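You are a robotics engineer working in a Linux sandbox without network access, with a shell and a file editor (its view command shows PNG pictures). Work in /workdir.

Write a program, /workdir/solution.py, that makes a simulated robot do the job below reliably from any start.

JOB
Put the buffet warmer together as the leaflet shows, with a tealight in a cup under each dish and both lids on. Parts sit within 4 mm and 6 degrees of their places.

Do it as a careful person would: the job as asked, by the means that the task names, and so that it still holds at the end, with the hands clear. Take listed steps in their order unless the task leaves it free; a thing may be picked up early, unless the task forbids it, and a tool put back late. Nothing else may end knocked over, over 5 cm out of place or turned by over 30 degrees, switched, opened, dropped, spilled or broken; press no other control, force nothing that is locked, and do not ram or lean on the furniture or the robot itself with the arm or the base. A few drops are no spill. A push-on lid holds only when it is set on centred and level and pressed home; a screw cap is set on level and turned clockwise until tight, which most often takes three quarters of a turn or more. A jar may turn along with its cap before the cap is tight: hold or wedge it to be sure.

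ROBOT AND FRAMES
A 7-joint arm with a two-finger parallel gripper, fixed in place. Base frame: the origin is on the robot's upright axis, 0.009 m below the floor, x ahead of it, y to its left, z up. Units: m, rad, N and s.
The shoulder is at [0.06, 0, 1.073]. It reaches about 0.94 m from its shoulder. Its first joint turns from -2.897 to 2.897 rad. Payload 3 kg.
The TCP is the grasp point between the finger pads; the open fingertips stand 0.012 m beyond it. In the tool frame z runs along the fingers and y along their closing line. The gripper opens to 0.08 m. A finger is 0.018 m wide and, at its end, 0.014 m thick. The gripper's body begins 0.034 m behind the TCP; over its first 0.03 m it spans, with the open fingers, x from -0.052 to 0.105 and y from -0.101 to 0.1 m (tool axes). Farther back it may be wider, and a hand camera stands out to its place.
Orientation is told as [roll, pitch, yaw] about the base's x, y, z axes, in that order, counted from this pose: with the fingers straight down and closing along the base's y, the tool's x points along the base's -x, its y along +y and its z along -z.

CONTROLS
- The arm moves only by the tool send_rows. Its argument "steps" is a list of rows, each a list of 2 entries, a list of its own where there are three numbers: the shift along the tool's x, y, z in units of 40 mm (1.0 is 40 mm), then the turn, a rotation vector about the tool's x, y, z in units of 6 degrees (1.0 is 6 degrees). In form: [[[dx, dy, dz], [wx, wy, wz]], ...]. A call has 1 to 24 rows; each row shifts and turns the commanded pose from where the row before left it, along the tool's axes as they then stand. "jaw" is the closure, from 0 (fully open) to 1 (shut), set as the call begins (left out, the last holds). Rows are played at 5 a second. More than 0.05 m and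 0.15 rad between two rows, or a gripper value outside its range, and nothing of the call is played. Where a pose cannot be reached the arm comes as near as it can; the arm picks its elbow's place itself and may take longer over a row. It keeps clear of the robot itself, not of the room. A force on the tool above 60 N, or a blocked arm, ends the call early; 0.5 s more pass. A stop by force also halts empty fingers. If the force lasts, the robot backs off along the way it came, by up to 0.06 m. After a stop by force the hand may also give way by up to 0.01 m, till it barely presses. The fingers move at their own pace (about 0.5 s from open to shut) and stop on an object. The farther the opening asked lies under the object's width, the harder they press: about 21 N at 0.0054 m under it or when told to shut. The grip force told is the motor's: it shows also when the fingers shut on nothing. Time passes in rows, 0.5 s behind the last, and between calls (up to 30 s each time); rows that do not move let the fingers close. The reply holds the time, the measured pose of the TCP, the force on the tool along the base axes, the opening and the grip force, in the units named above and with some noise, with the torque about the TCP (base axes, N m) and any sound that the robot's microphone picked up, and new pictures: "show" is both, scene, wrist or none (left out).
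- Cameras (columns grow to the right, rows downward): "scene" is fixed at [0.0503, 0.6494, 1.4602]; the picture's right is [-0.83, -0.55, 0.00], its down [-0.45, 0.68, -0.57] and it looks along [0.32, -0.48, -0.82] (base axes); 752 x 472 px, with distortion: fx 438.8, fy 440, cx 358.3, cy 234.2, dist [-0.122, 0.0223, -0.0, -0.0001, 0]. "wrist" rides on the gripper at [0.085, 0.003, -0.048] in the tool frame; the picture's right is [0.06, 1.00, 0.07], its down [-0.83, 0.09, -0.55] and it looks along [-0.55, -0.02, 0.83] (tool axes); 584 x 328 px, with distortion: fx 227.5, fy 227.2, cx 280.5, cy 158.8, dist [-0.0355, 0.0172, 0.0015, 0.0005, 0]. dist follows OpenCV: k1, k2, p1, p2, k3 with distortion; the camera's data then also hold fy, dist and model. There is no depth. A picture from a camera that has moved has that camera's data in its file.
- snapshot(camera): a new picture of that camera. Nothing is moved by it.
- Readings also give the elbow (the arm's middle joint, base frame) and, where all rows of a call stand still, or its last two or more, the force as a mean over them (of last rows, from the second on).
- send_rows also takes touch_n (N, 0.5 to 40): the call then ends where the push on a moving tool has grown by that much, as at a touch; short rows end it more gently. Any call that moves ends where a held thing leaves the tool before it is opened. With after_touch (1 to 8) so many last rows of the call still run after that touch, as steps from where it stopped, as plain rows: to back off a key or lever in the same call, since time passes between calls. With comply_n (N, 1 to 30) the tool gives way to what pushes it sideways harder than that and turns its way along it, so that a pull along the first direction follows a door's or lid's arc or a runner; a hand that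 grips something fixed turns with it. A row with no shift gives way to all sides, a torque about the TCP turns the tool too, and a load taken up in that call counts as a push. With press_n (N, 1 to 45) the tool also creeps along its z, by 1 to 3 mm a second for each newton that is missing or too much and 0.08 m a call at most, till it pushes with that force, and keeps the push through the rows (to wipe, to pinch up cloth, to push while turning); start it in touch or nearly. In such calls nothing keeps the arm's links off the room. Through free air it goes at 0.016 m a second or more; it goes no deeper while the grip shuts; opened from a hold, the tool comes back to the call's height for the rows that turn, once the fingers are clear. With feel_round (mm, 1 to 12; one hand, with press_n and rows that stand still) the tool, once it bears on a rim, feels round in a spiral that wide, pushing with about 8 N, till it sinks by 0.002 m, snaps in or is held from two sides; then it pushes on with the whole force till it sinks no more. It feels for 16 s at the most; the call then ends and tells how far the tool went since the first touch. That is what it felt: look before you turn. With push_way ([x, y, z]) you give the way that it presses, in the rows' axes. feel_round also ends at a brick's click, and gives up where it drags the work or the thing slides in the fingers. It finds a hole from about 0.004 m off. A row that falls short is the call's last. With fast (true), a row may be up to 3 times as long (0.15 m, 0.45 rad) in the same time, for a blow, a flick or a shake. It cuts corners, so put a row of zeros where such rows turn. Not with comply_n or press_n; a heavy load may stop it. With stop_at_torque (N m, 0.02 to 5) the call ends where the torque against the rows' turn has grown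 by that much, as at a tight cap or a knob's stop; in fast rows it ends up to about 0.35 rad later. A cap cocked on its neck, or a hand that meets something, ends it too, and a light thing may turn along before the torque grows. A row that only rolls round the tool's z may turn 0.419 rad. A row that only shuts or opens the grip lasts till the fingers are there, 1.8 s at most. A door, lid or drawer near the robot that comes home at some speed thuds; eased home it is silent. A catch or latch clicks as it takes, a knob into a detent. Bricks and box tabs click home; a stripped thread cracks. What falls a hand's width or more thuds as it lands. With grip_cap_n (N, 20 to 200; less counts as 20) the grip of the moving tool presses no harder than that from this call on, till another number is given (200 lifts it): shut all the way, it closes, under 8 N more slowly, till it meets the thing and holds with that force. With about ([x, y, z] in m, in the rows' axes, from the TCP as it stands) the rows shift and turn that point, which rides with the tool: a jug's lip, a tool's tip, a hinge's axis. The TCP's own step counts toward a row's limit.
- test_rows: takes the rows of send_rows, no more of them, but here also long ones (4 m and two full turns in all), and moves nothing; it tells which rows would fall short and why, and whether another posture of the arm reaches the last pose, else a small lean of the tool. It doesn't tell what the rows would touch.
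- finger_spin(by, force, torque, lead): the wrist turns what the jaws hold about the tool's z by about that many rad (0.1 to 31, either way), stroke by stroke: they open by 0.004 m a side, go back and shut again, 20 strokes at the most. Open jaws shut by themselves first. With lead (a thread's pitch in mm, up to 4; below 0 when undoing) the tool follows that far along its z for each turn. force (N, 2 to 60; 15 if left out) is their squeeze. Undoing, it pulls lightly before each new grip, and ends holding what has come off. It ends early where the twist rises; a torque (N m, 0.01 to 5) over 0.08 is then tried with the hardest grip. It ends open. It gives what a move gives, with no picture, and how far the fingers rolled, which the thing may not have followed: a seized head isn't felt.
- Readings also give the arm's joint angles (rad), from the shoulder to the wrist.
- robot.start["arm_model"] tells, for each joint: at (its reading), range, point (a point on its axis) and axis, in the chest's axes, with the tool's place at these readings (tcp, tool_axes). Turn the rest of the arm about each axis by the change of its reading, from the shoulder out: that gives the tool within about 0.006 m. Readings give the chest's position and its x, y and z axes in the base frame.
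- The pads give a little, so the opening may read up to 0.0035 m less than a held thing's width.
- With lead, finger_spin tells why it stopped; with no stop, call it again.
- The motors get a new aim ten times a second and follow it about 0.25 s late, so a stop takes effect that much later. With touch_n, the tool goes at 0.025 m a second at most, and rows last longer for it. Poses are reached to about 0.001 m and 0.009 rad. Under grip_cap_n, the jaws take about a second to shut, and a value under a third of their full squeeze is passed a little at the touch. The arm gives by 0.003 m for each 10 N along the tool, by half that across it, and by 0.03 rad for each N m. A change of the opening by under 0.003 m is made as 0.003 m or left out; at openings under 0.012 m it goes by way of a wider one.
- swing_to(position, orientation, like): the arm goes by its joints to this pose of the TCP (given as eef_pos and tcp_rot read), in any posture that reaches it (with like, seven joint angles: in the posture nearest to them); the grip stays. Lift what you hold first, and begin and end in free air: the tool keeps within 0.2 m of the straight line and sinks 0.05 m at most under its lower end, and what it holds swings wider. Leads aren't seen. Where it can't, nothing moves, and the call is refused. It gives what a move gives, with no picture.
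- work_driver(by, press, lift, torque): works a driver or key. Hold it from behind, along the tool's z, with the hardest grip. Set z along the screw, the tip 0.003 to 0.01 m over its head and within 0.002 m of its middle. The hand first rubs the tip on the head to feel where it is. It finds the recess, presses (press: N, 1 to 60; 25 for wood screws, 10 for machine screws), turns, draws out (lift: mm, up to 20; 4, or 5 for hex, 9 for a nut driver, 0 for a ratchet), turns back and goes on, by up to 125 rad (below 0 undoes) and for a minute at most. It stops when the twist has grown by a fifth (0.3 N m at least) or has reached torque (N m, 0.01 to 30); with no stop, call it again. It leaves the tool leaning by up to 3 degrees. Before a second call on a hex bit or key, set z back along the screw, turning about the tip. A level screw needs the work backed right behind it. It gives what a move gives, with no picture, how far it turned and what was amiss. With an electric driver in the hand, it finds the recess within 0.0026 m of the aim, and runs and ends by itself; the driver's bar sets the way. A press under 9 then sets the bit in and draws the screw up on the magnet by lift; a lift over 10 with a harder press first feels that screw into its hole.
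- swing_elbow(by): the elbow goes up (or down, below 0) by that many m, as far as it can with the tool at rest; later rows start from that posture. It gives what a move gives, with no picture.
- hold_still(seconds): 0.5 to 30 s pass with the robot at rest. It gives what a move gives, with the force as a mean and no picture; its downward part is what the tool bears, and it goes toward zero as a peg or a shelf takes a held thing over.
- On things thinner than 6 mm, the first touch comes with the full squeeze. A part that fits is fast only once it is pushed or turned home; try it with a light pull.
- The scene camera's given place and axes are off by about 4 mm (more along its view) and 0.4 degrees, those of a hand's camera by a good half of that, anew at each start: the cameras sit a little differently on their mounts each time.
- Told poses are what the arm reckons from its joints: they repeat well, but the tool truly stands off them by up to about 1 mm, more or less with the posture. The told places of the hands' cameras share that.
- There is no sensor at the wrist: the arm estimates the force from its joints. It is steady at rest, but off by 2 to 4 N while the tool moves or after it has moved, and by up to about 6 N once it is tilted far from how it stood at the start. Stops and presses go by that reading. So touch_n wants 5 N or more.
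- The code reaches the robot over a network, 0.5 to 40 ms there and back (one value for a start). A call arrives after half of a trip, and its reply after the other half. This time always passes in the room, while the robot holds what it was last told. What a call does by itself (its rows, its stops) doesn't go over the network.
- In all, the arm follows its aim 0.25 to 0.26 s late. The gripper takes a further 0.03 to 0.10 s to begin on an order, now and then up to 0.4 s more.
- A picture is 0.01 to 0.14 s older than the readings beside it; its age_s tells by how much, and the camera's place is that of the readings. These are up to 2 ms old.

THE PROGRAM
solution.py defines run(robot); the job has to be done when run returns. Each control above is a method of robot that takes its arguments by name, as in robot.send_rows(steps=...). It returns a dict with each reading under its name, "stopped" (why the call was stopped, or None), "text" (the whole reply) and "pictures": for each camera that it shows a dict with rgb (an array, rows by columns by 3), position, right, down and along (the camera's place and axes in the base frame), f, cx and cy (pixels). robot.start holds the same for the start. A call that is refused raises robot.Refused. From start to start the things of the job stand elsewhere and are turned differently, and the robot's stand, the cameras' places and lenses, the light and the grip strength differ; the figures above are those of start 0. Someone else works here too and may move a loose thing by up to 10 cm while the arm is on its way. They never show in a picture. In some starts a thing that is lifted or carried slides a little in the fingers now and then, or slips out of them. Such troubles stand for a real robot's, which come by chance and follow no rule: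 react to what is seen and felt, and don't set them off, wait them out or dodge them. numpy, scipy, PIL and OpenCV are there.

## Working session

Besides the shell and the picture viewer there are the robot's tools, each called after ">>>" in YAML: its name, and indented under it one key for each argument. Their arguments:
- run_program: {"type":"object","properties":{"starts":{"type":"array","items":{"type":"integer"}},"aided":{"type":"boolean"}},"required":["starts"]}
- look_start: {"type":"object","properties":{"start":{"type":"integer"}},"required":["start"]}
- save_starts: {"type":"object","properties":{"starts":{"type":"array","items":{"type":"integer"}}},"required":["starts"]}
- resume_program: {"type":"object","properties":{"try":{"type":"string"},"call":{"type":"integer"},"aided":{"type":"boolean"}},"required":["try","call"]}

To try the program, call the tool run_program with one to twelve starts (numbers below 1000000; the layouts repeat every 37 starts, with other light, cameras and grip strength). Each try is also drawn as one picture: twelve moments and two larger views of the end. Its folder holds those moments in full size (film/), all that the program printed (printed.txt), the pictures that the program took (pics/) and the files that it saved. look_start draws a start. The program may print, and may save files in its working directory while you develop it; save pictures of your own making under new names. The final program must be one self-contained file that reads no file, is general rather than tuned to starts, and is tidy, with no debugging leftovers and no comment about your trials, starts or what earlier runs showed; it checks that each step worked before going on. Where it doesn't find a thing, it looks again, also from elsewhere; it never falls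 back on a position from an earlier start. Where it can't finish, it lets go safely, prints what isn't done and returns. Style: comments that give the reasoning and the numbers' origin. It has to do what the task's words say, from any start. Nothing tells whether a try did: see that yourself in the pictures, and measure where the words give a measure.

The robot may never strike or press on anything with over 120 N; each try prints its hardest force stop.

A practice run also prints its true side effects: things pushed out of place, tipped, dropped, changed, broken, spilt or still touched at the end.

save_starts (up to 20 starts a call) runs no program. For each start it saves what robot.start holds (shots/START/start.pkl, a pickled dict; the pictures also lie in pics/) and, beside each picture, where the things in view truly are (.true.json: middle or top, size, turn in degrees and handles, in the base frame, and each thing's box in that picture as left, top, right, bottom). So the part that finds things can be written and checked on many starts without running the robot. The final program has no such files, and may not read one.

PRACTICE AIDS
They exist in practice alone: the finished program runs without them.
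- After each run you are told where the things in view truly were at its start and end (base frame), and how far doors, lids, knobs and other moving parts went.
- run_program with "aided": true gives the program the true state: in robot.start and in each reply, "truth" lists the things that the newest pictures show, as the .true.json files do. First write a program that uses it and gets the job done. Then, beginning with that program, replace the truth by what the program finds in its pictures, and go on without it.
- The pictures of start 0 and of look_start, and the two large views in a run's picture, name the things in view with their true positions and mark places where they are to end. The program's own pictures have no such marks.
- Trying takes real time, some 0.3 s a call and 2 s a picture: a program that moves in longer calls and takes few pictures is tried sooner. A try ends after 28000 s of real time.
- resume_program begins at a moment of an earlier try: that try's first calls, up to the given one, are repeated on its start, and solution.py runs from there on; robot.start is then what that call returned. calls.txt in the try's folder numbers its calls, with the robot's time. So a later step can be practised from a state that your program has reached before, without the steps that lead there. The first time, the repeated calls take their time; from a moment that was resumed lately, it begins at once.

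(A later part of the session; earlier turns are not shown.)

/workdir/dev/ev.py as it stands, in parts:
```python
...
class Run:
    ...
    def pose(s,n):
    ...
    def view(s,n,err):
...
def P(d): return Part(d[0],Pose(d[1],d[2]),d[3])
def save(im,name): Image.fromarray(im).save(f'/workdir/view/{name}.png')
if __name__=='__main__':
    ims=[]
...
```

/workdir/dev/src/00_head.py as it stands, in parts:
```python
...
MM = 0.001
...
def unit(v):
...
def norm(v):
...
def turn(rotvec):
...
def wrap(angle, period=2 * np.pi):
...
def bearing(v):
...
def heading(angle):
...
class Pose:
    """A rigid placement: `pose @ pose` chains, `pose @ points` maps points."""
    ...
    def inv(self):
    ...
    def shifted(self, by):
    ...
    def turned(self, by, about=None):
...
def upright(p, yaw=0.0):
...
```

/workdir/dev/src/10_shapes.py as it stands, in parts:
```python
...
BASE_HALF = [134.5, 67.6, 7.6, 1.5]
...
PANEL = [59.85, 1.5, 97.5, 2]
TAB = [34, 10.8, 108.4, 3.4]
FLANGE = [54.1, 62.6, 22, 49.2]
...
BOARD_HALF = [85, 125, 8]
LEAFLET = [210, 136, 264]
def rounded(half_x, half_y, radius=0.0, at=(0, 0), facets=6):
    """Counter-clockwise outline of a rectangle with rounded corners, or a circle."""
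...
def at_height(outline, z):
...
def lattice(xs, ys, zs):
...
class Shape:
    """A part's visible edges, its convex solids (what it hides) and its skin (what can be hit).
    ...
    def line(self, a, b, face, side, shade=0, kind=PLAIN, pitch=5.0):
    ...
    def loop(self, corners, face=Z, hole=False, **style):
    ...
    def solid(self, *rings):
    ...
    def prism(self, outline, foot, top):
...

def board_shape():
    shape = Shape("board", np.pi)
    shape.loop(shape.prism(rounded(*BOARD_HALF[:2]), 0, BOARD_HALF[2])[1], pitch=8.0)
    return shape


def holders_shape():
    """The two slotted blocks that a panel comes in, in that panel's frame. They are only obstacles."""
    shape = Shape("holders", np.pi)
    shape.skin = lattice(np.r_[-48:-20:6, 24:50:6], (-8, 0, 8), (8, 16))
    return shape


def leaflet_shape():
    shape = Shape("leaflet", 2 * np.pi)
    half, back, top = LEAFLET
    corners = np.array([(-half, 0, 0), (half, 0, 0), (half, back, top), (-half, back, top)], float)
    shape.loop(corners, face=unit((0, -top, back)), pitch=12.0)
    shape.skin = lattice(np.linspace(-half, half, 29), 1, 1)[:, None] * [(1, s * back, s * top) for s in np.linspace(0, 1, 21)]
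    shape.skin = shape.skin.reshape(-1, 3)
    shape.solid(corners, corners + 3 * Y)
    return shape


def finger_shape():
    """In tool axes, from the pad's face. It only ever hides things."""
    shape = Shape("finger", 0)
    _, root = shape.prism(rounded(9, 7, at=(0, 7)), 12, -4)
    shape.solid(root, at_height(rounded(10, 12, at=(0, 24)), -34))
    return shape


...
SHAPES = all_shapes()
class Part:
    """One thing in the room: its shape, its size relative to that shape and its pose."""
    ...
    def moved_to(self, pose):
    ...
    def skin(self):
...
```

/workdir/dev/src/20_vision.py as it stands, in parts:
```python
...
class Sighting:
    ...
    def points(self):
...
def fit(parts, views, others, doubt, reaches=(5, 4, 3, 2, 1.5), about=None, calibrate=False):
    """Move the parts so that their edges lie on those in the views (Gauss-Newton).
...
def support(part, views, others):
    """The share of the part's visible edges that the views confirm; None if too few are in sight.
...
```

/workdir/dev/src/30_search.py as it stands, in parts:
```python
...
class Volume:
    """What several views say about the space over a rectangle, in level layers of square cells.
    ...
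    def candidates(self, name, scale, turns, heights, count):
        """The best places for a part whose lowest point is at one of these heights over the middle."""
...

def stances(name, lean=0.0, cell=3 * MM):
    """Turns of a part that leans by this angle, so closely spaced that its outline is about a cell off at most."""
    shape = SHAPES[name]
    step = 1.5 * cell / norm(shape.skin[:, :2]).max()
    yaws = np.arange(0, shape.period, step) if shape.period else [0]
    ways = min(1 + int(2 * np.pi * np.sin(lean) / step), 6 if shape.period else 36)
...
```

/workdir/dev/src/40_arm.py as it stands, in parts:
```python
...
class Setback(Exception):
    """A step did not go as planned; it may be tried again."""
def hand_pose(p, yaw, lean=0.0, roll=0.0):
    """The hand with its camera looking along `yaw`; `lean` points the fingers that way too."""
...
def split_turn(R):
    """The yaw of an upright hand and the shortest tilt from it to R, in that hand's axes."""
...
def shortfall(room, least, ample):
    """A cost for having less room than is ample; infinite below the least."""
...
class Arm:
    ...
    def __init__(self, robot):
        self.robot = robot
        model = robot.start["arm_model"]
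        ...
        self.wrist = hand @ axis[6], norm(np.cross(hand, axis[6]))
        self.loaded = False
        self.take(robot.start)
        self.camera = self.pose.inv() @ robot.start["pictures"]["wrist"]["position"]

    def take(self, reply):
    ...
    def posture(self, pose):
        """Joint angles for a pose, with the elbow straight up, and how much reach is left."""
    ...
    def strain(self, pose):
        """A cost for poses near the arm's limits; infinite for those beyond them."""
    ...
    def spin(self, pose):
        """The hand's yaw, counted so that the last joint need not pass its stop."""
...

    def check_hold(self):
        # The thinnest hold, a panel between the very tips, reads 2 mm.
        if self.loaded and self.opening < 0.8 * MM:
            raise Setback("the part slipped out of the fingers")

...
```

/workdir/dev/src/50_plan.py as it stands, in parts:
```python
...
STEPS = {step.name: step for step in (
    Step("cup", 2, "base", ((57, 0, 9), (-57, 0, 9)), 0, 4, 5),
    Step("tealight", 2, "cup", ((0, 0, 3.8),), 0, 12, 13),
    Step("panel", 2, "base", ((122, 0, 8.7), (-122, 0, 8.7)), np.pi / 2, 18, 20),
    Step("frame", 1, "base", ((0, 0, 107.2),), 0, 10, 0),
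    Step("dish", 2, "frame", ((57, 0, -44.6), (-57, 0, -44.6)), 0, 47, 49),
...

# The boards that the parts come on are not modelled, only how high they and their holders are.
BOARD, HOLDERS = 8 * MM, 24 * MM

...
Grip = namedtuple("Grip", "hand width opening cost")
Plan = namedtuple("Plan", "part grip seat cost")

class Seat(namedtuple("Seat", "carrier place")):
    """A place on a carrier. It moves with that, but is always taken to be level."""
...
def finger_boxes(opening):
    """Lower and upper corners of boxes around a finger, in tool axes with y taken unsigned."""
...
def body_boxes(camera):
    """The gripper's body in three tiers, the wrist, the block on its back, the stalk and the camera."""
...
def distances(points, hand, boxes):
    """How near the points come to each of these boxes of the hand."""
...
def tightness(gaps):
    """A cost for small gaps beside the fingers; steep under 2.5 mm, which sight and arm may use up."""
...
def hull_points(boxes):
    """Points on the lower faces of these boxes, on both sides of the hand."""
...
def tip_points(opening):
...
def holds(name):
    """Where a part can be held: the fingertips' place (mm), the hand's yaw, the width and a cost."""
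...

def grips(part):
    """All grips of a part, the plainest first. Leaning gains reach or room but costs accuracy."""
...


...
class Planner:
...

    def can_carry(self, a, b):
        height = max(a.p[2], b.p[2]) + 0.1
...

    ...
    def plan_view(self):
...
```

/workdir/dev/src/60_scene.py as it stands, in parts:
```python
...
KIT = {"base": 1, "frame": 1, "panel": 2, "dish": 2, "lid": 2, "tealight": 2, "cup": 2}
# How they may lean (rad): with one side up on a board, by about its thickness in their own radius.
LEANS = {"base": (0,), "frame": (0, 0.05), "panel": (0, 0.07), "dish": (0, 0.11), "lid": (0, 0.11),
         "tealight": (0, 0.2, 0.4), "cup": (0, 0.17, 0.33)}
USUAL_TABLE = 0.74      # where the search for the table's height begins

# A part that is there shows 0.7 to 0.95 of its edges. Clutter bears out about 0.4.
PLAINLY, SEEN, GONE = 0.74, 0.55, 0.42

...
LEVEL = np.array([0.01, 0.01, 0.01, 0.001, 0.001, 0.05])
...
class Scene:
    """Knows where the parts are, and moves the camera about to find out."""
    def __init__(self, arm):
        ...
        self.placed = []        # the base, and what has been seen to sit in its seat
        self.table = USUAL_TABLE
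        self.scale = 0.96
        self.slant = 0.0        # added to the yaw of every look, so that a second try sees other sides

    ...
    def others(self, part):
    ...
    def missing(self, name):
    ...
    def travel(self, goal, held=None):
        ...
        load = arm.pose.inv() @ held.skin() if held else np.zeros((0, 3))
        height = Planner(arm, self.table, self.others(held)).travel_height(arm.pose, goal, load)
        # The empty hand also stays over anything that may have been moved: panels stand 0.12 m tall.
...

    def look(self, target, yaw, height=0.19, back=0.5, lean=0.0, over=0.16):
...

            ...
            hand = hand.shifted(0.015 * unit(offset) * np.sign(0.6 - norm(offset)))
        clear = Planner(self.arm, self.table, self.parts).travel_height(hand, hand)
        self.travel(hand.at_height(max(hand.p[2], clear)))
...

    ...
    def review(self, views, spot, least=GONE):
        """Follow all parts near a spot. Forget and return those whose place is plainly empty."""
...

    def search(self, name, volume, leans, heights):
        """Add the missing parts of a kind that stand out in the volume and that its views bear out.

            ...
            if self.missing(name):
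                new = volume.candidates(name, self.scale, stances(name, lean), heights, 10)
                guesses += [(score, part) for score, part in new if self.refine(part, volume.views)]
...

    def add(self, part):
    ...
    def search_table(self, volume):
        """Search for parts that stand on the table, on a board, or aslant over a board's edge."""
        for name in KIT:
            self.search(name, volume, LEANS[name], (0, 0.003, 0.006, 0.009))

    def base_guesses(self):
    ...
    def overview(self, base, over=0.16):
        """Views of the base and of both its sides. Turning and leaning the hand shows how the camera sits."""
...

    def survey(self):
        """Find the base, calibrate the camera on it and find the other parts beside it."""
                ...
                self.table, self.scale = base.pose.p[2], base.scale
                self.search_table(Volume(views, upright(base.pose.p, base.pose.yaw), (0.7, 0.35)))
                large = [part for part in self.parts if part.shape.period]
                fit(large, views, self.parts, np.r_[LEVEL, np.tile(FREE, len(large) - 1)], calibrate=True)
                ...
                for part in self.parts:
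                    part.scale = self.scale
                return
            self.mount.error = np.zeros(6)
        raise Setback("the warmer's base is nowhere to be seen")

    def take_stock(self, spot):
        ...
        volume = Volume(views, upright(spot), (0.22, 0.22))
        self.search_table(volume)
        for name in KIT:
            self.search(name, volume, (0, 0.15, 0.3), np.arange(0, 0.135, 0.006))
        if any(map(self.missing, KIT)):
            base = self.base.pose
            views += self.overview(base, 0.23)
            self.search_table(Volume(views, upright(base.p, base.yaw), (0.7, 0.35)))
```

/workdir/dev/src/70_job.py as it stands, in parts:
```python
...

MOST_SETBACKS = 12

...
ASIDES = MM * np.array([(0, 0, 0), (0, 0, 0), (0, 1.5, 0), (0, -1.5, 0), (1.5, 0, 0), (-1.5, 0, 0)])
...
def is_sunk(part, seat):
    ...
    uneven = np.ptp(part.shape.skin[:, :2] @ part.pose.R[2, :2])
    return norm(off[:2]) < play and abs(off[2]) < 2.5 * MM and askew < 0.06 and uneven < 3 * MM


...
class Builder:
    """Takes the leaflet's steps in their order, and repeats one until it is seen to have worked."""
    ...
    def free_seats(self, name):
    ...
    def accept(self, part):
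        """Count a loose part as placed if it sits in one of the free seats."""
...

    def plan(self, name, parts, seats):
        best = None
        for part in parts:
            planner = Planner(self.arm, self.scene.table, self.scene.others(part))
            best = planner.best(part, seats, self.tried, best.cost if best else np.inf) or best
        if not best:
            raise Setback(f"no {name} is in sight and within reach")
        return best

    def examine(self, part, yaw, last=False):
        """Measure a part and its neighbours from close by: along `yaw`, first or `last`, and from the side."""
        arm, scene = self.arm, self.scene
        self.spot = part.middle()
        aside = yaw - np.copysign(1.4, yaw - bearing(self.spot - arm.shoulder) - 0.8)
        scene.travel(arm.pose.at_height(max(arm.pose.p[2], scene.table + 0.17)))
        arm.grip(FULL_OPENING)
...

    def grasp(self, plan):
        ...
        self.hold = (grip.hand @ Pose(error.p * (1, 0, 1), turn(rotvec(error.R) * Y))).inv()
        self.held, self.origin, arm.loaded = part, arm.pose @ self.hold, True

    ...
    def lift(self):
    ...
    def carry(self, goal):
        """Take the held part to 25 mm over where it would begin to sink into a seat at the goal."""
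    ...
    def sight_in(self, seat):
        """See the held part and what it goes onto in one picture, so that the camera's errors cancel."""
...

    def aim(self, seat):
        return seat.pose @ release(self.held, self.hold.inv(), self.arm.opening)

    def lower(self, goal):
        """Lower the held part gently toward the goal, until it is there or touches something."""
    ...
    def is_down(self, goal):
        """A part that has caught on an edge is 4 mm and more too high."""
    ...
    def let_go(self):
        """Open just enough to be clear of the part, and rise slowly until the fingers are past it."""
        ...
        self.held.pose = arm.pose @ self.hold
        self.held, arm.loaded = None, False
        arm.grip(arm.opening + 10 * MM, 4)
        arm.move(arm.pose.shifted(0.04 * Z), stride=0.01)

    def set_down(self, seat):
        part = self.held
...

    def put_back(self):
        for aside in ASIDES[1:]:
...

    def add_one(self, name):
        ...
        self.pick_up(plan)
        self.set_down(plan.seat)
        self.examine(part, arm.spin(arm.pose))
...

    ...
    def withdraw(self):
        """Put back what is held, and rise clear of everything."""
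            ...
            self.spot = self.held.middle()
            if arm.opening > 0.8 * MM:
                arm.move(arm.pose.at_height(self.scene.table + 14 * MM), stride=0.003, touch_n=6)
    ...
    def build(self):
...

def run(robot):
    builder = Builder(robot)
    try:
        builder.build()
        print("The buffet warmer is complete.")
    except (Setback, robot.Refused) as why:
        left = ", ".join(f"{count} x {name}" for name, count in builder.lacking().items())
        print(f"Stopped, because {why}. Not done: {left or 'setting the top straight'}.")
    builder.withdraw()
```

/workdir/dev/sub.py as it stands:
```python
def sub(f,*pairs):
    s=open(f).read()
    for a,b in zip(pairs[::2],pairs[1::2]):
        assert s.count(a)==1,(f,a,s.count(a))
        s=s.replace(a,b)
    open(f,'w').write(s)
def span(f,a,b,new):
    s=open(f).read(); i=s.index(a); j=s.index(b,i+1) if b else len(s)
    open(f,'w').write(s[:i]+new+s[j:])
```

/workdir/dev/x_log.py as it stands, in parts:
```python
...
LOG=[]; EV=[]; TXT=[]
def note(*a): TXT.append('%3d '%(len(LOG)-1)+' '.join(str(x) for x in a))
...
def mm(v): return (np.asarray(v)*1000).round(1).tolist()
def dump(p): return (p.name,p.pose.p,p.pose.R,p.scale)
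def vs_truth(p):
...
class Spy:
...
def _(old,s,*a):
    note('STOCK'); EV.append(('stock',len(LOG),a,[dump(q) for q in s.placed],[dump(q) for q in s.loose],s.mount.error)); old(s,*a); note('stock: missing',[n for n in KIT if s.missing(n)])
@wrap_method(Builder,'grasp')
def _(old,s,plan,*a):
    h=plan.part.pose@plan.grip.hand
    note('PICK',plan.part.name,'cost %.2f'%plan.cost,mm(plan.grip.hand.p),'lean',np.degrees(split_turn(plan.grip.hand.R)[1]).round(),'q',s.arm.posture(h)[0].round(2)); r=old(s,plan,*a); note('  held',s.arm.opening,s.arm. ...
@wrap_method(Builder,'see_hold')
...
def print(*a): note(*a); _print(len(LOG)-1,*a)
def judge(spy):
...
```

View /workdir/view/ev.png

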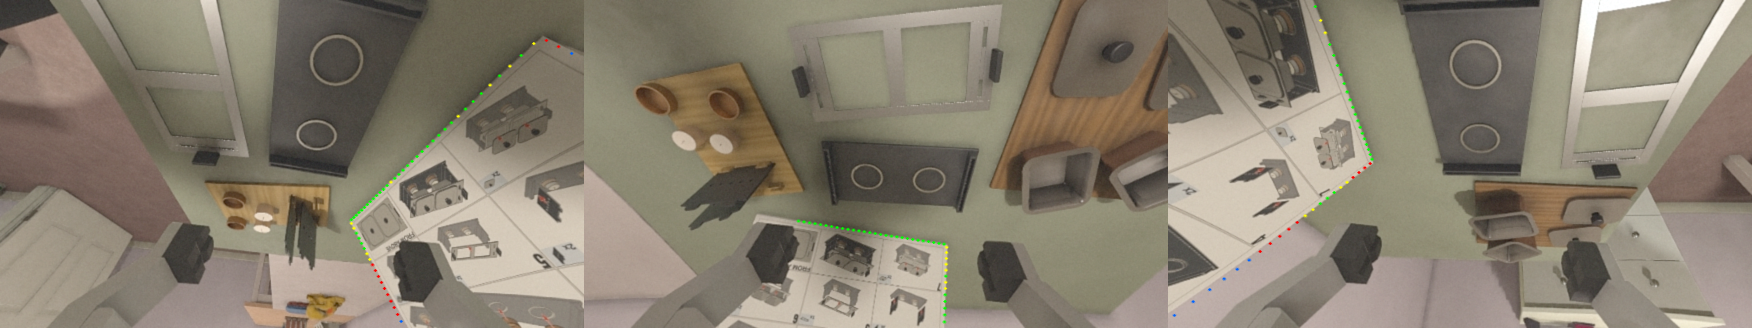

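```bash
cd /workdir/dev; python3 - <<'E'
from sub import *
f='src/10_shapes.py'
span(f,'def board_shape','def holders_shape','''def board_shape():
    shape = Shape("board", np.pi)
    foot, top = shape.prism(rounded(*BOARD_HALF[:2]), 0, BOARD_HALF[2])
    shape.loop(top)
    shape.skin = np.vstack([shape.skin, foot * MM])
    return shape


''')
span(f,'def leaflet_shape','def finger_shape','''def leaflet_shape():
    """A sheet that leans back on its stand. The hand's camera sees its lower edge and the sides."""
    shape = Shape("leaflet", 2 * np.pi)
    half, back, top = LEAFLET
    up, face = np.array([0, back, top]), unit((0, -top, back))
    shape.line(-half * X, half * X, Z, -Y)
    for side in (-X, X):
        shape.line(half * side, half * side + up / 2, face, side, shade=1)
    shape.solid([half * side + s * up + d * Y for side in (-X, X) for s in (0, 1) for d in (0, 1)])
    shape.skin = np.array([x * X + s * up for x in np.linspace(-half, half, 29) for s in np.linspace(0, 1, 21)]) * MM
    return shape


''')
E
cat > t10.py <<'E'
from ev import *
import time
for run in sys.argv[1:]:
    R=Run(run); e=R.EV[0]; ns=sorted(R.files)[1:12]; V=[R.view(n,e[5]) for n in ns]; base=P(e[2]); O=[P(d) for d in e[4]]+[base]
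    T={t['name']:t for n in ns for t in R.LOG[n][2]['truth']}
    out=[]; vol=Volume(V,upright(base.pose.p,base.pose.yaw),(0.7,0.35))
    for name,tn,sc,h in (('board','slotted board',base.scale,0),('leaflet','buffet warmer leaflet',1,.003)):
        t0=time.time(); t=T[tn]; tp=upright(t['centre'],np.radians(t['yaw'])); res=[]
        for k,(score,p) in enumerate(vol.candidates(name,sc,stances(name),(h,),15)):
            fit([p],V,O,LEVEL*[1,1,.1,1,1,1],(9,7,5,4,3,2)); sh=support(p,V,O) or 0
            res.append((score+sh,'#%d %d/%d %s %.0f'%(k,score*100,sh*100,(tp.inv()@p.pose.p*1000).round()[:2].astype(int),np.degrees(wrap(p.pose.yaw-tp.yaw,SHAPES[name].period)))))
        out+=[r[1] for r in sorted(res)[::-1][:2]]+['%.0fs |'%(time.time()-t0)]
    print(run[9:],*out)
E
python3 t10.py $(cd ../runs; ls -d 014_*)
```

```text
1 #0 56/97 [1 1] -0 #13 32/69 [-282  -89] 82 2s | #1 97/83 [  0 -94] -0 #4 94/83 [  1 -94] -0 2s |
11 #0 58/97 [0 0] -0 #9 36/66 [ 0 50] -0 2s | #0 101/80 [ -1 -96] -0 #1 100/52 [ 41 -97] 180 2s |
12 #2 46/97 [0 0] 0 #8 36/81 [-260  115] -86 2s | #0 99/81 [  1 -95] 0 #1 98/81 [  1 -95] 0 2s |
13 #0 58/97 [ 0 -1] -0 #10 36/88 [-513 -115] 10 2s | #0 103/76 [  2 -97] -0 #1 101/76 [  2 -97] -0 2s |
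18 #2 53/99 [-1  1] 0 #3 45/63 [-318   24] -85 2s | #1 91/84 [ -2 -95] -0 #0 97/59 [ -1 -96] -180 2s |
19 #0 54/98 [0 0] -0 #6 37/73 [-533  -12] -11 2s | #0 101/85 [  0 -95] -0 #1 95/51 [ -4 -96] 180 2s |
3 #0 57/97 [1 1] 0 #5 38/78 [ 1 46] -0 2s | #1 96/82 [  0 -94] -0 #3 94/82 [  0 -94] -0 2s |
4 #0 67/98 [-1  0] 0 #10 40/75 [-1 21] 0 2s | #2 93/86 [ -1 -96] 0 #0 94/52 [ -1 -97] -180 2s |
6 #0 55/98 [0 0] 0 #12 32/69 [  0 -19] 0 2s | #0 93/83 [  1 -96] 0 #1 92/83 [  1 -96] 0 2s |
7 #0 59/96 [1 0] 0 #1 44/76 [-501   53] 0 2s | #0 94/88 [  2 -95] 0 #3 87/55 [-26 -98] 0 2s |
8 #0 63/95 [0 0] -0 #1 45/68 [  0 -76] -0 2s | #0 103/85 [ -1 -95] -0 #1 103/85 [ -1 -95] -0 2s |
9 #0 55/98 [0 0] 0 #5 37/75 [ 0 21] -0 2s | #4 90/83 [  1 -95] 1 #5 90/83 [  1 -95] 1 2s |
```

```bash
cd /workdir/dev; python3 - <<'E'
from sub import *
f='src/30_search.py'
span(f,'def stances(','','''def stances(name, lean=0.0, lying=False, cell=3 * MM):
    """Turns of a part that leans by this angle from standing, or from `lying` on its face.

    They are so closely spaced that one of them has the outline right to about a cell.
    """
    shape = SHAPES[name]
    rest = turn(lying * np.pi / 2 * X)
    outline = (shape.skin @ rest.T)[:, :2]
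    step = 1.5 * cell / norm(outline - outline.mean(0)).max()
    yaws = np.arange(0, 2 * np.pi if lying else shape.period, step) if shape.period else [0]
    # From above, a wrong lean shows only half as much as a wrong yaw.
    ways = 1 + int(2 * np.pi * np.sin(lean) / max(step, 0.12))
    return [turn(lean * heading(2 * np.pi * k / ways)) @ turn(yaw * Z) @ rest for k in range(ways) for yaw in yaws]

''')
f='src/40_arm.py'
sub(f,"        self.loaded = False\n","        self.load_width = 0.0   # the opening on what is held\n",
"""        # The thinnest hold, a panel between the very tips, reads 2 mm.
        if self.loaded and self.opening < 0.8 * MM:
            raise""","""        if self.has_lost_load():
            raise""",
"    def check_hold(self):\n","""    def has_lost_load(self):
        # A panel that has slid to the very tips still reads two thirds of its width.
        return self.load_width > 0 and self.opening < 0.45 * self.load_width

    def check_hold(self):
""")
f='src/50_plan.py'
sub(f,'Plan = namedtuple("Plan", "part grip seat cost")','''# `tilt` is the turn from upright with which the part arrives, if one move cannot quite right it.
Plan = namedtuple("Plan", "part grip seat tilt cost")''',
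"""# The boards that the parts come on are not modelled, only how high they and their holders are.
BOARD, HOLDERS""","""# The hand's body stays over the height of the boards everywhere, and a load over that of the holders.
BOARD, HOLDERS""")
span(f,'def grips(part):','    def can_carry','''def standing_grips(part):
    """Leaning gains reach or room but costs accuracy."""
    for (tips, yaw, width, cost), lean in product(holds(part.name), np.radians(np.arange(-40, 41, 5))):
        centre = (np.array(tips) * part.scale + (12 * np.cos(lean) + 9 * abs(np.sin(lean))) * Z) * MM
        yield hand_pose(centre, yaw, lean), width, cost + 2.5 * abs(lean)


def tab_grips(part):
    """A fallen panel is wider than the jaws, so the pads' corners take it across a tab.

    With the hand leaning out over the tab by 45 degrees, as much the other way stands it up.
    """
    face = np.copysign(1, part.pose.R[2, 1]) * Y
    shoulder = Pose(PANEL[2] * MM * part.scale * Z, np.column_stack([Z, np.cross(face, Z), face]))
    pad = lattice(np.linspace(-9, 9, 73), 0, np.linspace(0, 12, 49))
    for side, yaw, out in product((-1, 1), (0, np.pi), np.radians((50, 45, 40, 35, 30, 0, -20, -40))):
        hand = hand_pose(side * TAB[0] * MM * part.scale * Y, yaw, -out * np.cos(yaw))
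        # The pads just touch what it lies on, and stay a millimetre from its body.
        hand = hand.shifted(-((hand @ pad)[:, 2].min() + (PANEL[1] + 0.3) * MM) * Z)
        low = (hand @ pad)[(hand @ pad)[:, 2] < (PANEL[1] + 1) * MM]
        yield shoulder @ hand.shifted((1.2 * MM - low[:, 0].min()) * X), 2 * TAB[1], 1.5


def tilts(part, hand):
    """The turns from upright with which a part can arrive in this grip, the smallest first.

    Low over a seat, the hand can lean 40 degrees toward its camera and 64 the other way.
    """
    lean = np.arctan2(-hand.R[2, 0], -hand.R[2, 2])
    limits = np.radians((40, 35, 30, 20, 0))
    rests = set(lean - np.clip(lean, -1.6 * limits, limits)) if is_overturned(part) else [0]
    return [rest * hand.R[:, 1] for rest in sorted(rests, key=abs)]


def is_overturned(part):
    return not part.shape.period and part.pose.tilt > 0.7


def righting_grips(part):
    """Grips across a level diameter of an overturned cup or tealight, about which the hand turns it."""
    axis, lowest = part.pose.R[:, 2], part.skin()[:, 2].min()
    for yaw, lean in product(np.radians(np.arange(0, 360, 10)), np.radians(np.arange(-60, 41, 5))):
        hand = hand_pose(part.middle(), yaw, lean)
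        skew = hand.R[:, 1] @ axis
        if abs(skew) < 0.15:
            hand = hand.turned(skew * np.cross(axis, hand.R[:, 1])) @ Pose(-7 * MM * Z)
            sunk = lowest + 1.5 * MM - (hand @ tip_points(0))[:, 2].min()
            hand = part.pose.inv() @ hand.shifted(max(0, sunk) * Z)
            yield hand, np.ptp(part.shape.skin[:, 0]) / MM, TILT_COST * norm(tilts(part, hand)[0])


def grips(part):
    """All grips of a part, the plainest first, each with the jaws 14 or 6 mm wider than the part."""
    ways = list(righting_grips(part) if is_overturned(part) else standing_grips(part))
    if part.name == "panel" and part.pose.tilt > 0.5:
        ways += tab_grips(part)
    return sorted((Grip(hand, width * MM * part.scale, (width * part.scale + spare) * MM, cost + (14 - spare) / 20)
                   for hand, width, cost in ways for spare in (14, 6)), key=lambda grip: grip.cost)


def release(part, hand, width, tilt):
    """Where, counted from its seat, a part has to be let go because it or the fingertips can go no lower."""
    pose = Pose().turned(tilt, part.pose.inv() @ part.middle())
    fall = max(-part.moved_to(pose).skin()[:, 2].min(), 0,
               STEPS[part.name].ledge * MM * part.scale - (pose @ hand @ tip_points(width))[:, 2].min())
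    if part.name != "dish":
        return pose.shifted(fall * Z)
    # Swinging out of the pinch, a dish would jolt the frame sideways; so its far rim rests first.
    out = unit(hand.p * (1, 1, 0)).round()
    near_rim, far_rim = ((side * out * FLANGE[:3] + FLANGE[3] * Z) * MM * part.scale for side in (1, -1))
    return Pose().turned(np.cross(out, Z) * fall / norm(near_rim - far_rim), far_rim)


class Planner:
    """Chooses grips and heights of travel that keep the hand clear of all but the part in question."""

    def __init__(self, scene, part=None):
        self.arm, self.table, self.part = scene.arm, scene.table, part
        obstacles = scene.others(part) + scene.fixtures
        self.points = np.vstack([other.skin() for other in obstacles] + [np.zeros((0, 3))])
        self.plates = [(other.pose.inv(), np.array(half[:3]) * MM * other.scale) for other in obstacles
                       for name, half in (("base", BASE_HALF), ("board", BOARD_HALF)) if other.name == name]
        self.body = body_boxes(self.arm.camera)
        self.hull = hull_points(self.body)

    def headroom(self, points):
        """How high the points are over the table, or over a plate that they come within 2 mm of."""
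        ground = np.full(len(points), self.table)
        for into, size in self.plates:
            ground[(np.abs(into @ points)[:, :2] < size[:2] + 2 * MM).all(1)] = self.table + size[2]
        return (points[:, 2] - ground).min()

    def cost(self, hand, opening, bound, fingers_up=0.0):
        """How tight and awkward a pose of the hand is. The count is given up at the bound."""
        near = self.points[norm(self.points - hand @ (-0.1 * Z)) < 0.17]
        terms = (
            lambda: 0.06 * (self.arm.spin(hand) - bearing(hand.p - self.arm.shoulder)) ** 2,
            lambda: 3 * shortfall(self.headroom(hand @ tip_points(opening)), -2 * MM, 1.5 * MM),
            lambda: 2 * shortfall((hand @ self.hull)[:, 2].min() - self.table - BOARD, 1.5 * MM, 20 * MM),
            lambda: 2 * shortfall(distances(near, hand, self.body).min(), 2 * MM, 12 * MM),
            lambda: tightness(distances(near, hand.shifted(fingers_up * Z), finger_boxes(opening))),
            lambda: self.arm.strain(hand))
        total = 0.0
        for term in terms:
            total += term()
            if total >= bound:
                return np.inf
        return total

    def best(self, part, seats, tried=(), bound=np.inf):
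        """The cheapest way to take the part and put it on one of the seats, if any; unlike those tried."""
        best = None
        period = part.shape.period or np.pi / 6
        seats = [Seat(carrier, place @ upright((0, 0, 0), yaw))
                 for carrier, place in seats for yaw in np.arange(0, 6.28, period)]
        for grip in grips(part):
            if grip.cost >= bound:
                break
            hand = part.pose @ grip.hand
            # A tilted part is best taken across its level diameter.
            cost = grip.cost + 2 * abs(hand.R[2, 1])
            cost += sum(norm(hand.p - old.p) < 0.015 and abs(hand.R[:, 1] @ old.R[:, 1]) > 0.8 for old in tried)
            cost += self.cost(hand, grip.opening, bound - cost)
            if cost < bound and not seats:
                best, bound = Plan(part, grip, None, None, cost), cost
            options = tilts(part, grip.hand) if cost < bound else []
            for tilt in options:
                landing = release(part, grip.hand, grip.width, tilt) @ grip.hand
                for seat in seats:
                    total = cost + TILT_COST * (norm(tilt) - norm(options[0]))
                    total += self.cost(seat.pose @ landing, grip.width + 10 * MM, bound - total, 7 * MM)
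                    if total < bound and self.can_carry(hand, seat.pose @ landing):
                        best, bound = Plan(part, grip, seat, tilt, total), total
        return best

    def lay_byes(self, panel, board, seats):
        """Free places on the board from which a panel that lies there could be stood up in a seat."""
        costs = {}
        for y, yaw in product((-65, 0, 65), np.radians(np.arange(0, 360, 30))):
            middle = upright(np.array([0, y, BOARD_HALF[2] + PANEL[1]]) * MM * board.scale, yaw)
            place = Seat(board, middle @ Pose(TAB[2] / 2 * MM * panel.scale * Y, turn(np.pi / 2 * X)))
            laid = panel.moved_to(place.pose)
            if self.plan_view.query(laid.skin()[:, :2])[0].min() > 8 * MM:
                plan = self.best(laid, seats, bound=min(costs.values(), default=np.inf) + 1)
                if plan:
                    costs[place] = plan.cost
        return [place for place, cost in costs.items() if cost < min(costs.values()) + 1]

''')
sub(f,"self.arm, self.table, self.part = scene.arm, scene.table, part","self.arm, self.table = scene.arm, scene.table",
'''Plan = namedtuple("Plan", "part grip seat tilt cost")
''','''Plan = namedtuple("Plan", "part grip seat tilt cost")
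TILT_COST = 8       # per radian; a cost of 1 stands for a tight or awkward, but workable move
''')
f='src/60_scene.py'
span(f,'# How they may lean','USUAL_TABLE','''# How they may lean (rad): with one side up on a board, by about its thickness in their own radius.
LEANS = {"base": (0,), "frame": (0, 0.05), "panel": (0, 0.07), "dish": (0, 0.11), "lid": (0, 0.11),
         "tealight": (0, 0.2, 0.4), "cup": (0, 0.17, 0.33)}
# After a fall, large parts may be propped up on others, and small ones lie any way round.
PROPPED = (0, 0.12, 0.24, 0.36, 0.48)
TUMBLED = np.pi * np.array((0, 14, 7, 1, 13, 2, 12, 6, 8, 5, 9, 3, 11, 4, 10)) / 14
''')
sub(f,"Planner(arm, self.table, self.others(held))","Planner(self, held)","Planner(self.arm, self.table, self.parts)","Planner(self)",
"        self.table = USUAL_TABLE\n","        self.fixtures = []      # the panels' board with its holders, and the leaflet\n        self.table = USUAL_TABLE\n",
"def search(self, name, volume, leans, heights):","def search(self, name, volume, leans, heights=ON_TABLE, lying=False):",
"stances(name, lean), heights","stances(name, lean, lying), heights",
"LEANS[name], (0, 0.003, 0.006, 0.009))\n","""LEANS[name])

    def search_fallen(self, volume, thorough):
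        \"\"\"Search for parts in the likeliest ways to end a fall, or in all, even on top of the warmer.\"\"\"
        self.search("panel", volume, PROPPED if thorough else PROPPED[:2], lying=True)
        for name in ("tealight", "cup"):
            self.search(name, volume, TUMBLED if thorough else TUMBLED[:3], np.arange(0, 0.04, 0.003))
        if thorough:
            self.search("panel", volume, PROPPED, np.arange(0.015, 0.04, 0.006), lying=True)
            self.search("panel", volume, np.arange(0, 0.7, 0.1), np.arange(0, 0.03, 0.006))
            for name in ("frame", "dish", "lid"):
                self.search(name, volume, PROPPED, np.arange(0, 0.135, 0.006))

    def find_fixtures(self, volume):
        \"\"\"Note what else the hand has to keep clear of. These plain outlines match to 0.75 and more.\"\"\"
        self.fixtures = [Part("holders", part.pose, part.scale) for part in self.loose if part.name == "panel"]
        for name, scale, height in (("board", self.scale, 0), ("leaflet", 1, 3 * MM)):
            rated = []
            for score, part in volume.candidates(name, scale, stances(name), [height], 15):
                fit([part], volume.views, self.parts, LEVEL * (1, 1, 0.1, 1, 1, 1), (9, 7, 5, 4, 3, 2))
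                share = support(part, volume.views, self.parts) or 0
                if share > 0.65 and score + share > 1.3:
                    rated.append((score + share, part))
            if rated:
                self.fixtures.append(max(rated, key=lambda entry: entry[0])[1])
""",
"USUAL_TABLE = 0.74 ","ON_TABLE = (0, 0.003, 0.006, 0.009)     # heights of a foot, from the table's up to a board's\nUSUAL_TABLE = 0.74 ",
"""                self.search_table(Volume(views, upright(base.pose.p, base.pose.yaw), (0.7, 0.35)))
""","""                self.search_table(self.whole_table(views))
""","""                    part.scale = self.scale
                return""","""                    part.scale = self.scale
                self.find_fixtures(self.whole_table(views))
                return""",
"    def survey(self):","""    def whole_table(self, views):
        return Volume(views, upright(self.base.pose.p, self.base.pose.yaw), (0.7, 0.35))

    def survey(self):""")
span(f,"""        self.search_table(volume)
        for name in KIT:""","","""        self.search_table(volume)
        self.search_fallen(volume, thorough=True)
        if any(map(self.missing, KIT)):
            volume = self.whole_table(views + self.overview(self.base.pose, 0.23))
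            self.search_table(volume)
            self.search_fallen(volume, thorough=False)


""")
f='src/70_job.py'
span(f,'    def plan(self','    def examine','''    def plan(self, name, parts, seats):
        """The best move of one of these parts to a seat. A fallen panel may have to go by way of its board."""
        best = None
        for part in parts:
            best = Planner(self.scene, part).best(part, seats, self.tried, best.cost if best else np.inf) or best
        for part, board in product(parts, self.scene.fixtures):
            if not best and seats and (part.name, board.name) == ("panel", "board"):
                planner = Planner(self.scene, part)
                places = planner.lay_byes(part, board, seats)
                best = places and planner.best(part, places, self.tried)
        if not best:
            raise Setback(f"no {name} is in sight and within reach")
        return best

''')
sub(f,"self.held, self.origin, arm.loaded = part, arm.pose @ self.hold, True","self.held, self.origin, arm.load_width = part, arm.pose @ self.hold, arm.opening",
"""        self.held, arm.loaded = None, False
        arm.grip(arm.opening""","""        self.held, arm.load_width = None, 0
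        arm.grip(arm.opening""","            if arm.opening > 0.8 * MM:","            if not arm.has_lost_load():","self.held, arm.loaded = None, False","self.held, arm.load_width = None, 0",
"""    def aim(self, seat):
        return seat.pose @ release(self.held, self.hold.inv(), self.arm.opening)""","""    def aim(self, plan):
        return plan.seat.pose @ release(self.held, self.hold.inv(), self.arm.opening, plan.tilt)""",
"self.set_down(plan.seat)","self.set_down(plan)",
"""f"the {name} does not sit right\"""","""f"the {name} does not yet sit right\"""",
"and askew < 0.06 and uneven < 3 * MM","and askew < 0.06 and uneven < 3 * MM and part.pose.tilt < 0.1",
"MOST_SETBACKS = 12","MOST_SETBACKS = 20")
span(f,'    def set_down','    def put_back','''    def set_down(self, plan):
        part, seat = plan.part, plan.seat
        for aside in ASIDES:
            self.carry(self.aim(plan))
            self.sight_in(seat)
            self.lower(self.aim(plan) @ Pose(aside))
            # The far end of the frame can pry the fingers apart before a touch is felt.
            if part.name == "frame" and self.is_down(self.aim(plan)):
                self.sight_in(seat)
            # A part that is only half righted is laid on its seat, where it cannot roll away.
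            if norm(plan.tilt) > 0.7:
                return self.let_go()
            if self.is_down(self.aim(plan)):
                self.let_go()
                part.pose = seat.pose
                return
            self.lift()
        raise Setback(f"the {part.name} does not go into its seat")

''')
sub('x_log.py',"[dump(q) for q in s.loose],s.mount.error)); old(s,*a); note('stock: missing',[n for n in KIT if s.missing(n)])","[dump(q) for q in s.loose],s.mount.error)); K=s.parts; t=time.process_time(); old(s,*a); note('stock: missing',[n for n in KIT if s.missing(n)],[(p.name,vs_truth(p)) for p in s.parts if p not in K],'%.0fs'%(time.process_time()-t))",
"'q',s.arm.posture(h)[0].round(2))","'q',s.arm.posture(h)[0].round(2),plan.seat and (plan.seat.carrier.name,round(np.degrees(norm(plan.tilt)))))")
E
cat > mkresume.py <<'E'
# usage: mkresume.py RUN CALL [extra python appended in the hook]  -> x_resume.py ; state is that of the last event at or before CALL
from ev import *
import base64,zlib
def state(run,call):
    R=Run(run); e=R.EV[0]; ns=sorted(R.files)[1:12]; V=[R.view(n,e[5]) for n in ns]
    Sc=Scene(None); Sc.add(P(e[2])); Sc.loose=[P(d) for d in e[4]]; Sc.scale=Sc.base.scale; Sc.table=Sc.base.pose.p[2]
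    Sc.find_fixtures(Sc.whole_table(V)); parts=[e[2]]+e[4]; spot=None
    for v in R.EV:
        if v[0] in('track','hand') and v[1][-1]<=call: parts=[v[3]]+v[4]; spot=None
        if v[0]=='stock' and v[1]-1<=call: parts=v[3]+v[4]; spot=v[2][0]
    start={k:v for k,v in R.LOG[0][2].items() if k not in('truth','text')}
    return dict(start=start,parts=parts,fixtures=[(p.name,p.pose.p,p.pose.R,p.scale) for p in Sc.fixtures],error=e[5],table=Sc.table,spot=spot)
RESTORE='''
def restore(robot,ST):
    now=robot.start; robot.start=ST['start']; b=Builder(robot); b.arm.take(now); s=b.scene
    mk=lambda d:Part(d[0],Pose(d[1],d[2]),d[3])
    for d in sorted(ST['parts'],key=lambda d:d[0]!='base'): s.add(mk(d))
    s.fixtures=[mk(d) for d in ST['fixtures']]; s.mount.error=ST['error']; s.table=ST['table']; s.scale=s.base.scale
    for name in STEPS:
        for p in list(s.loose):
            if p.name==name: b.accept(p)
    b.spot=s.base.middle() if ST['spot'] is None else ST['spot']
    return b
'''
exec(RESTORE)
if __name__=='__main__':
    ST=state(sys.argv[1],int(sys.argv[2]))
    open('x_resume.py','w').write('\nimport base64,zlib\nST=pickle.loads(zlib.decompress(base64.b64decode(%r)))\n'%base64.b64encode(zlib.compress(pickle.dumps(ST)))+RESTORE+'''
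def run(robot):
    spy=Spy(robot); b=restore(spy,ST); s=b.scene
    EV.append(('survey',[0],dump(s.base),dump(s.base),[dump(q) for q in s.loose],s.mount.error))
    try: hook(b); judge(spy)
    except Exception: _print(traceback.format_exc()[-700:])
    pickle.dump((LOG,EV),open('log.pkl','wb')); open('notes.txt','w').write('\\n'.join(TXT)+'\\n')
def upto(b,last,most=5):
    global MOST_SETBACKS; MOST_SETBACKS=most
    old=b.lacking; names=list(STEPS)[:list(STEPS).index(last)+1]
    b.lacking=lambda:{k:v for k,v in old().items() if k in names}
    b.build(); b.withdraw()
''')
E
cat > t11.py <<'E'
from mkresume import *
import time,types
R=Run('014_start11'); print([e[1] for e in R.EV if e[0]=='stock'])
ST=state('014_start11',206); b=restore(types.SimpleNamespace(start=R.LOG[206][2]),ST); s=b.scene
V=[R.view(n,ST['error']) for n in R.files if 205<n<216][:4]
t=time.time(); vol=Volume(V,upright(b.spot).at_height(s.table),(.22,.22)); print([p.name for p in s.review(V,b.spot,SEEN)]); s.search_table(vol); s.search_fallen(vol,True); print(time.time()-t)
for p in s.loose:
    if p.name=='panel': print(p.middle(),np.degrees(p.pose.tilt),support(p,V,s.parts),(p.skin()[:,2].min()-s.table)*1000)
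flat=s.loose[-1]
for k in range(2):
    t=time.time()
    try:
        pl=b.plan('panel',[flat],b.free_seats('panel')); h=flat.pose@pl.grip.hand; print(pl.cost,pl.seat.carrier.name,pl.grip.hand.p*1000,np.degrees(split_turn(h.R)[1]),b.arm.posture(h),b.arm.posture(pl.seat.pose@pl.grip.hand))
    except Setback as e: print(e)
    print(time.time()-t); s.loose=[p for p in s.loose if p.name!='panel' or p is flat]
E
python3 t11.py
```

```text
[150, 207, 241, 274, 308, 342, 375, 409, 442, 476, 510]
['panel']
5.5097270011901855
[0.6134 0.2954 0.8033] 4.584870444926063 0.8944055839483458 7.635121402893352
[0.6983 0.4276 0.7427] 90.31534161953894 0.9841230244440945 -1.3838600178548432
no panel is in sight and within reach
0.23650574684143066
4.338023704727525 base [-33.4773  10.2    106.2011] [ 0.0536 -0.3153  0.    ] (array([ 0.6289,  0.9515,  0.    ,  1.4572, -0.0008,  0.7274, -0.0717]), np.float64(0.085582422694775)) (array([ 1.4314,  1.1301,  0.    ,  1.2116, -1.0961,  2.0106, -0.6919]), np.float64(0.04884776838311389))
0.1985175609588623
```

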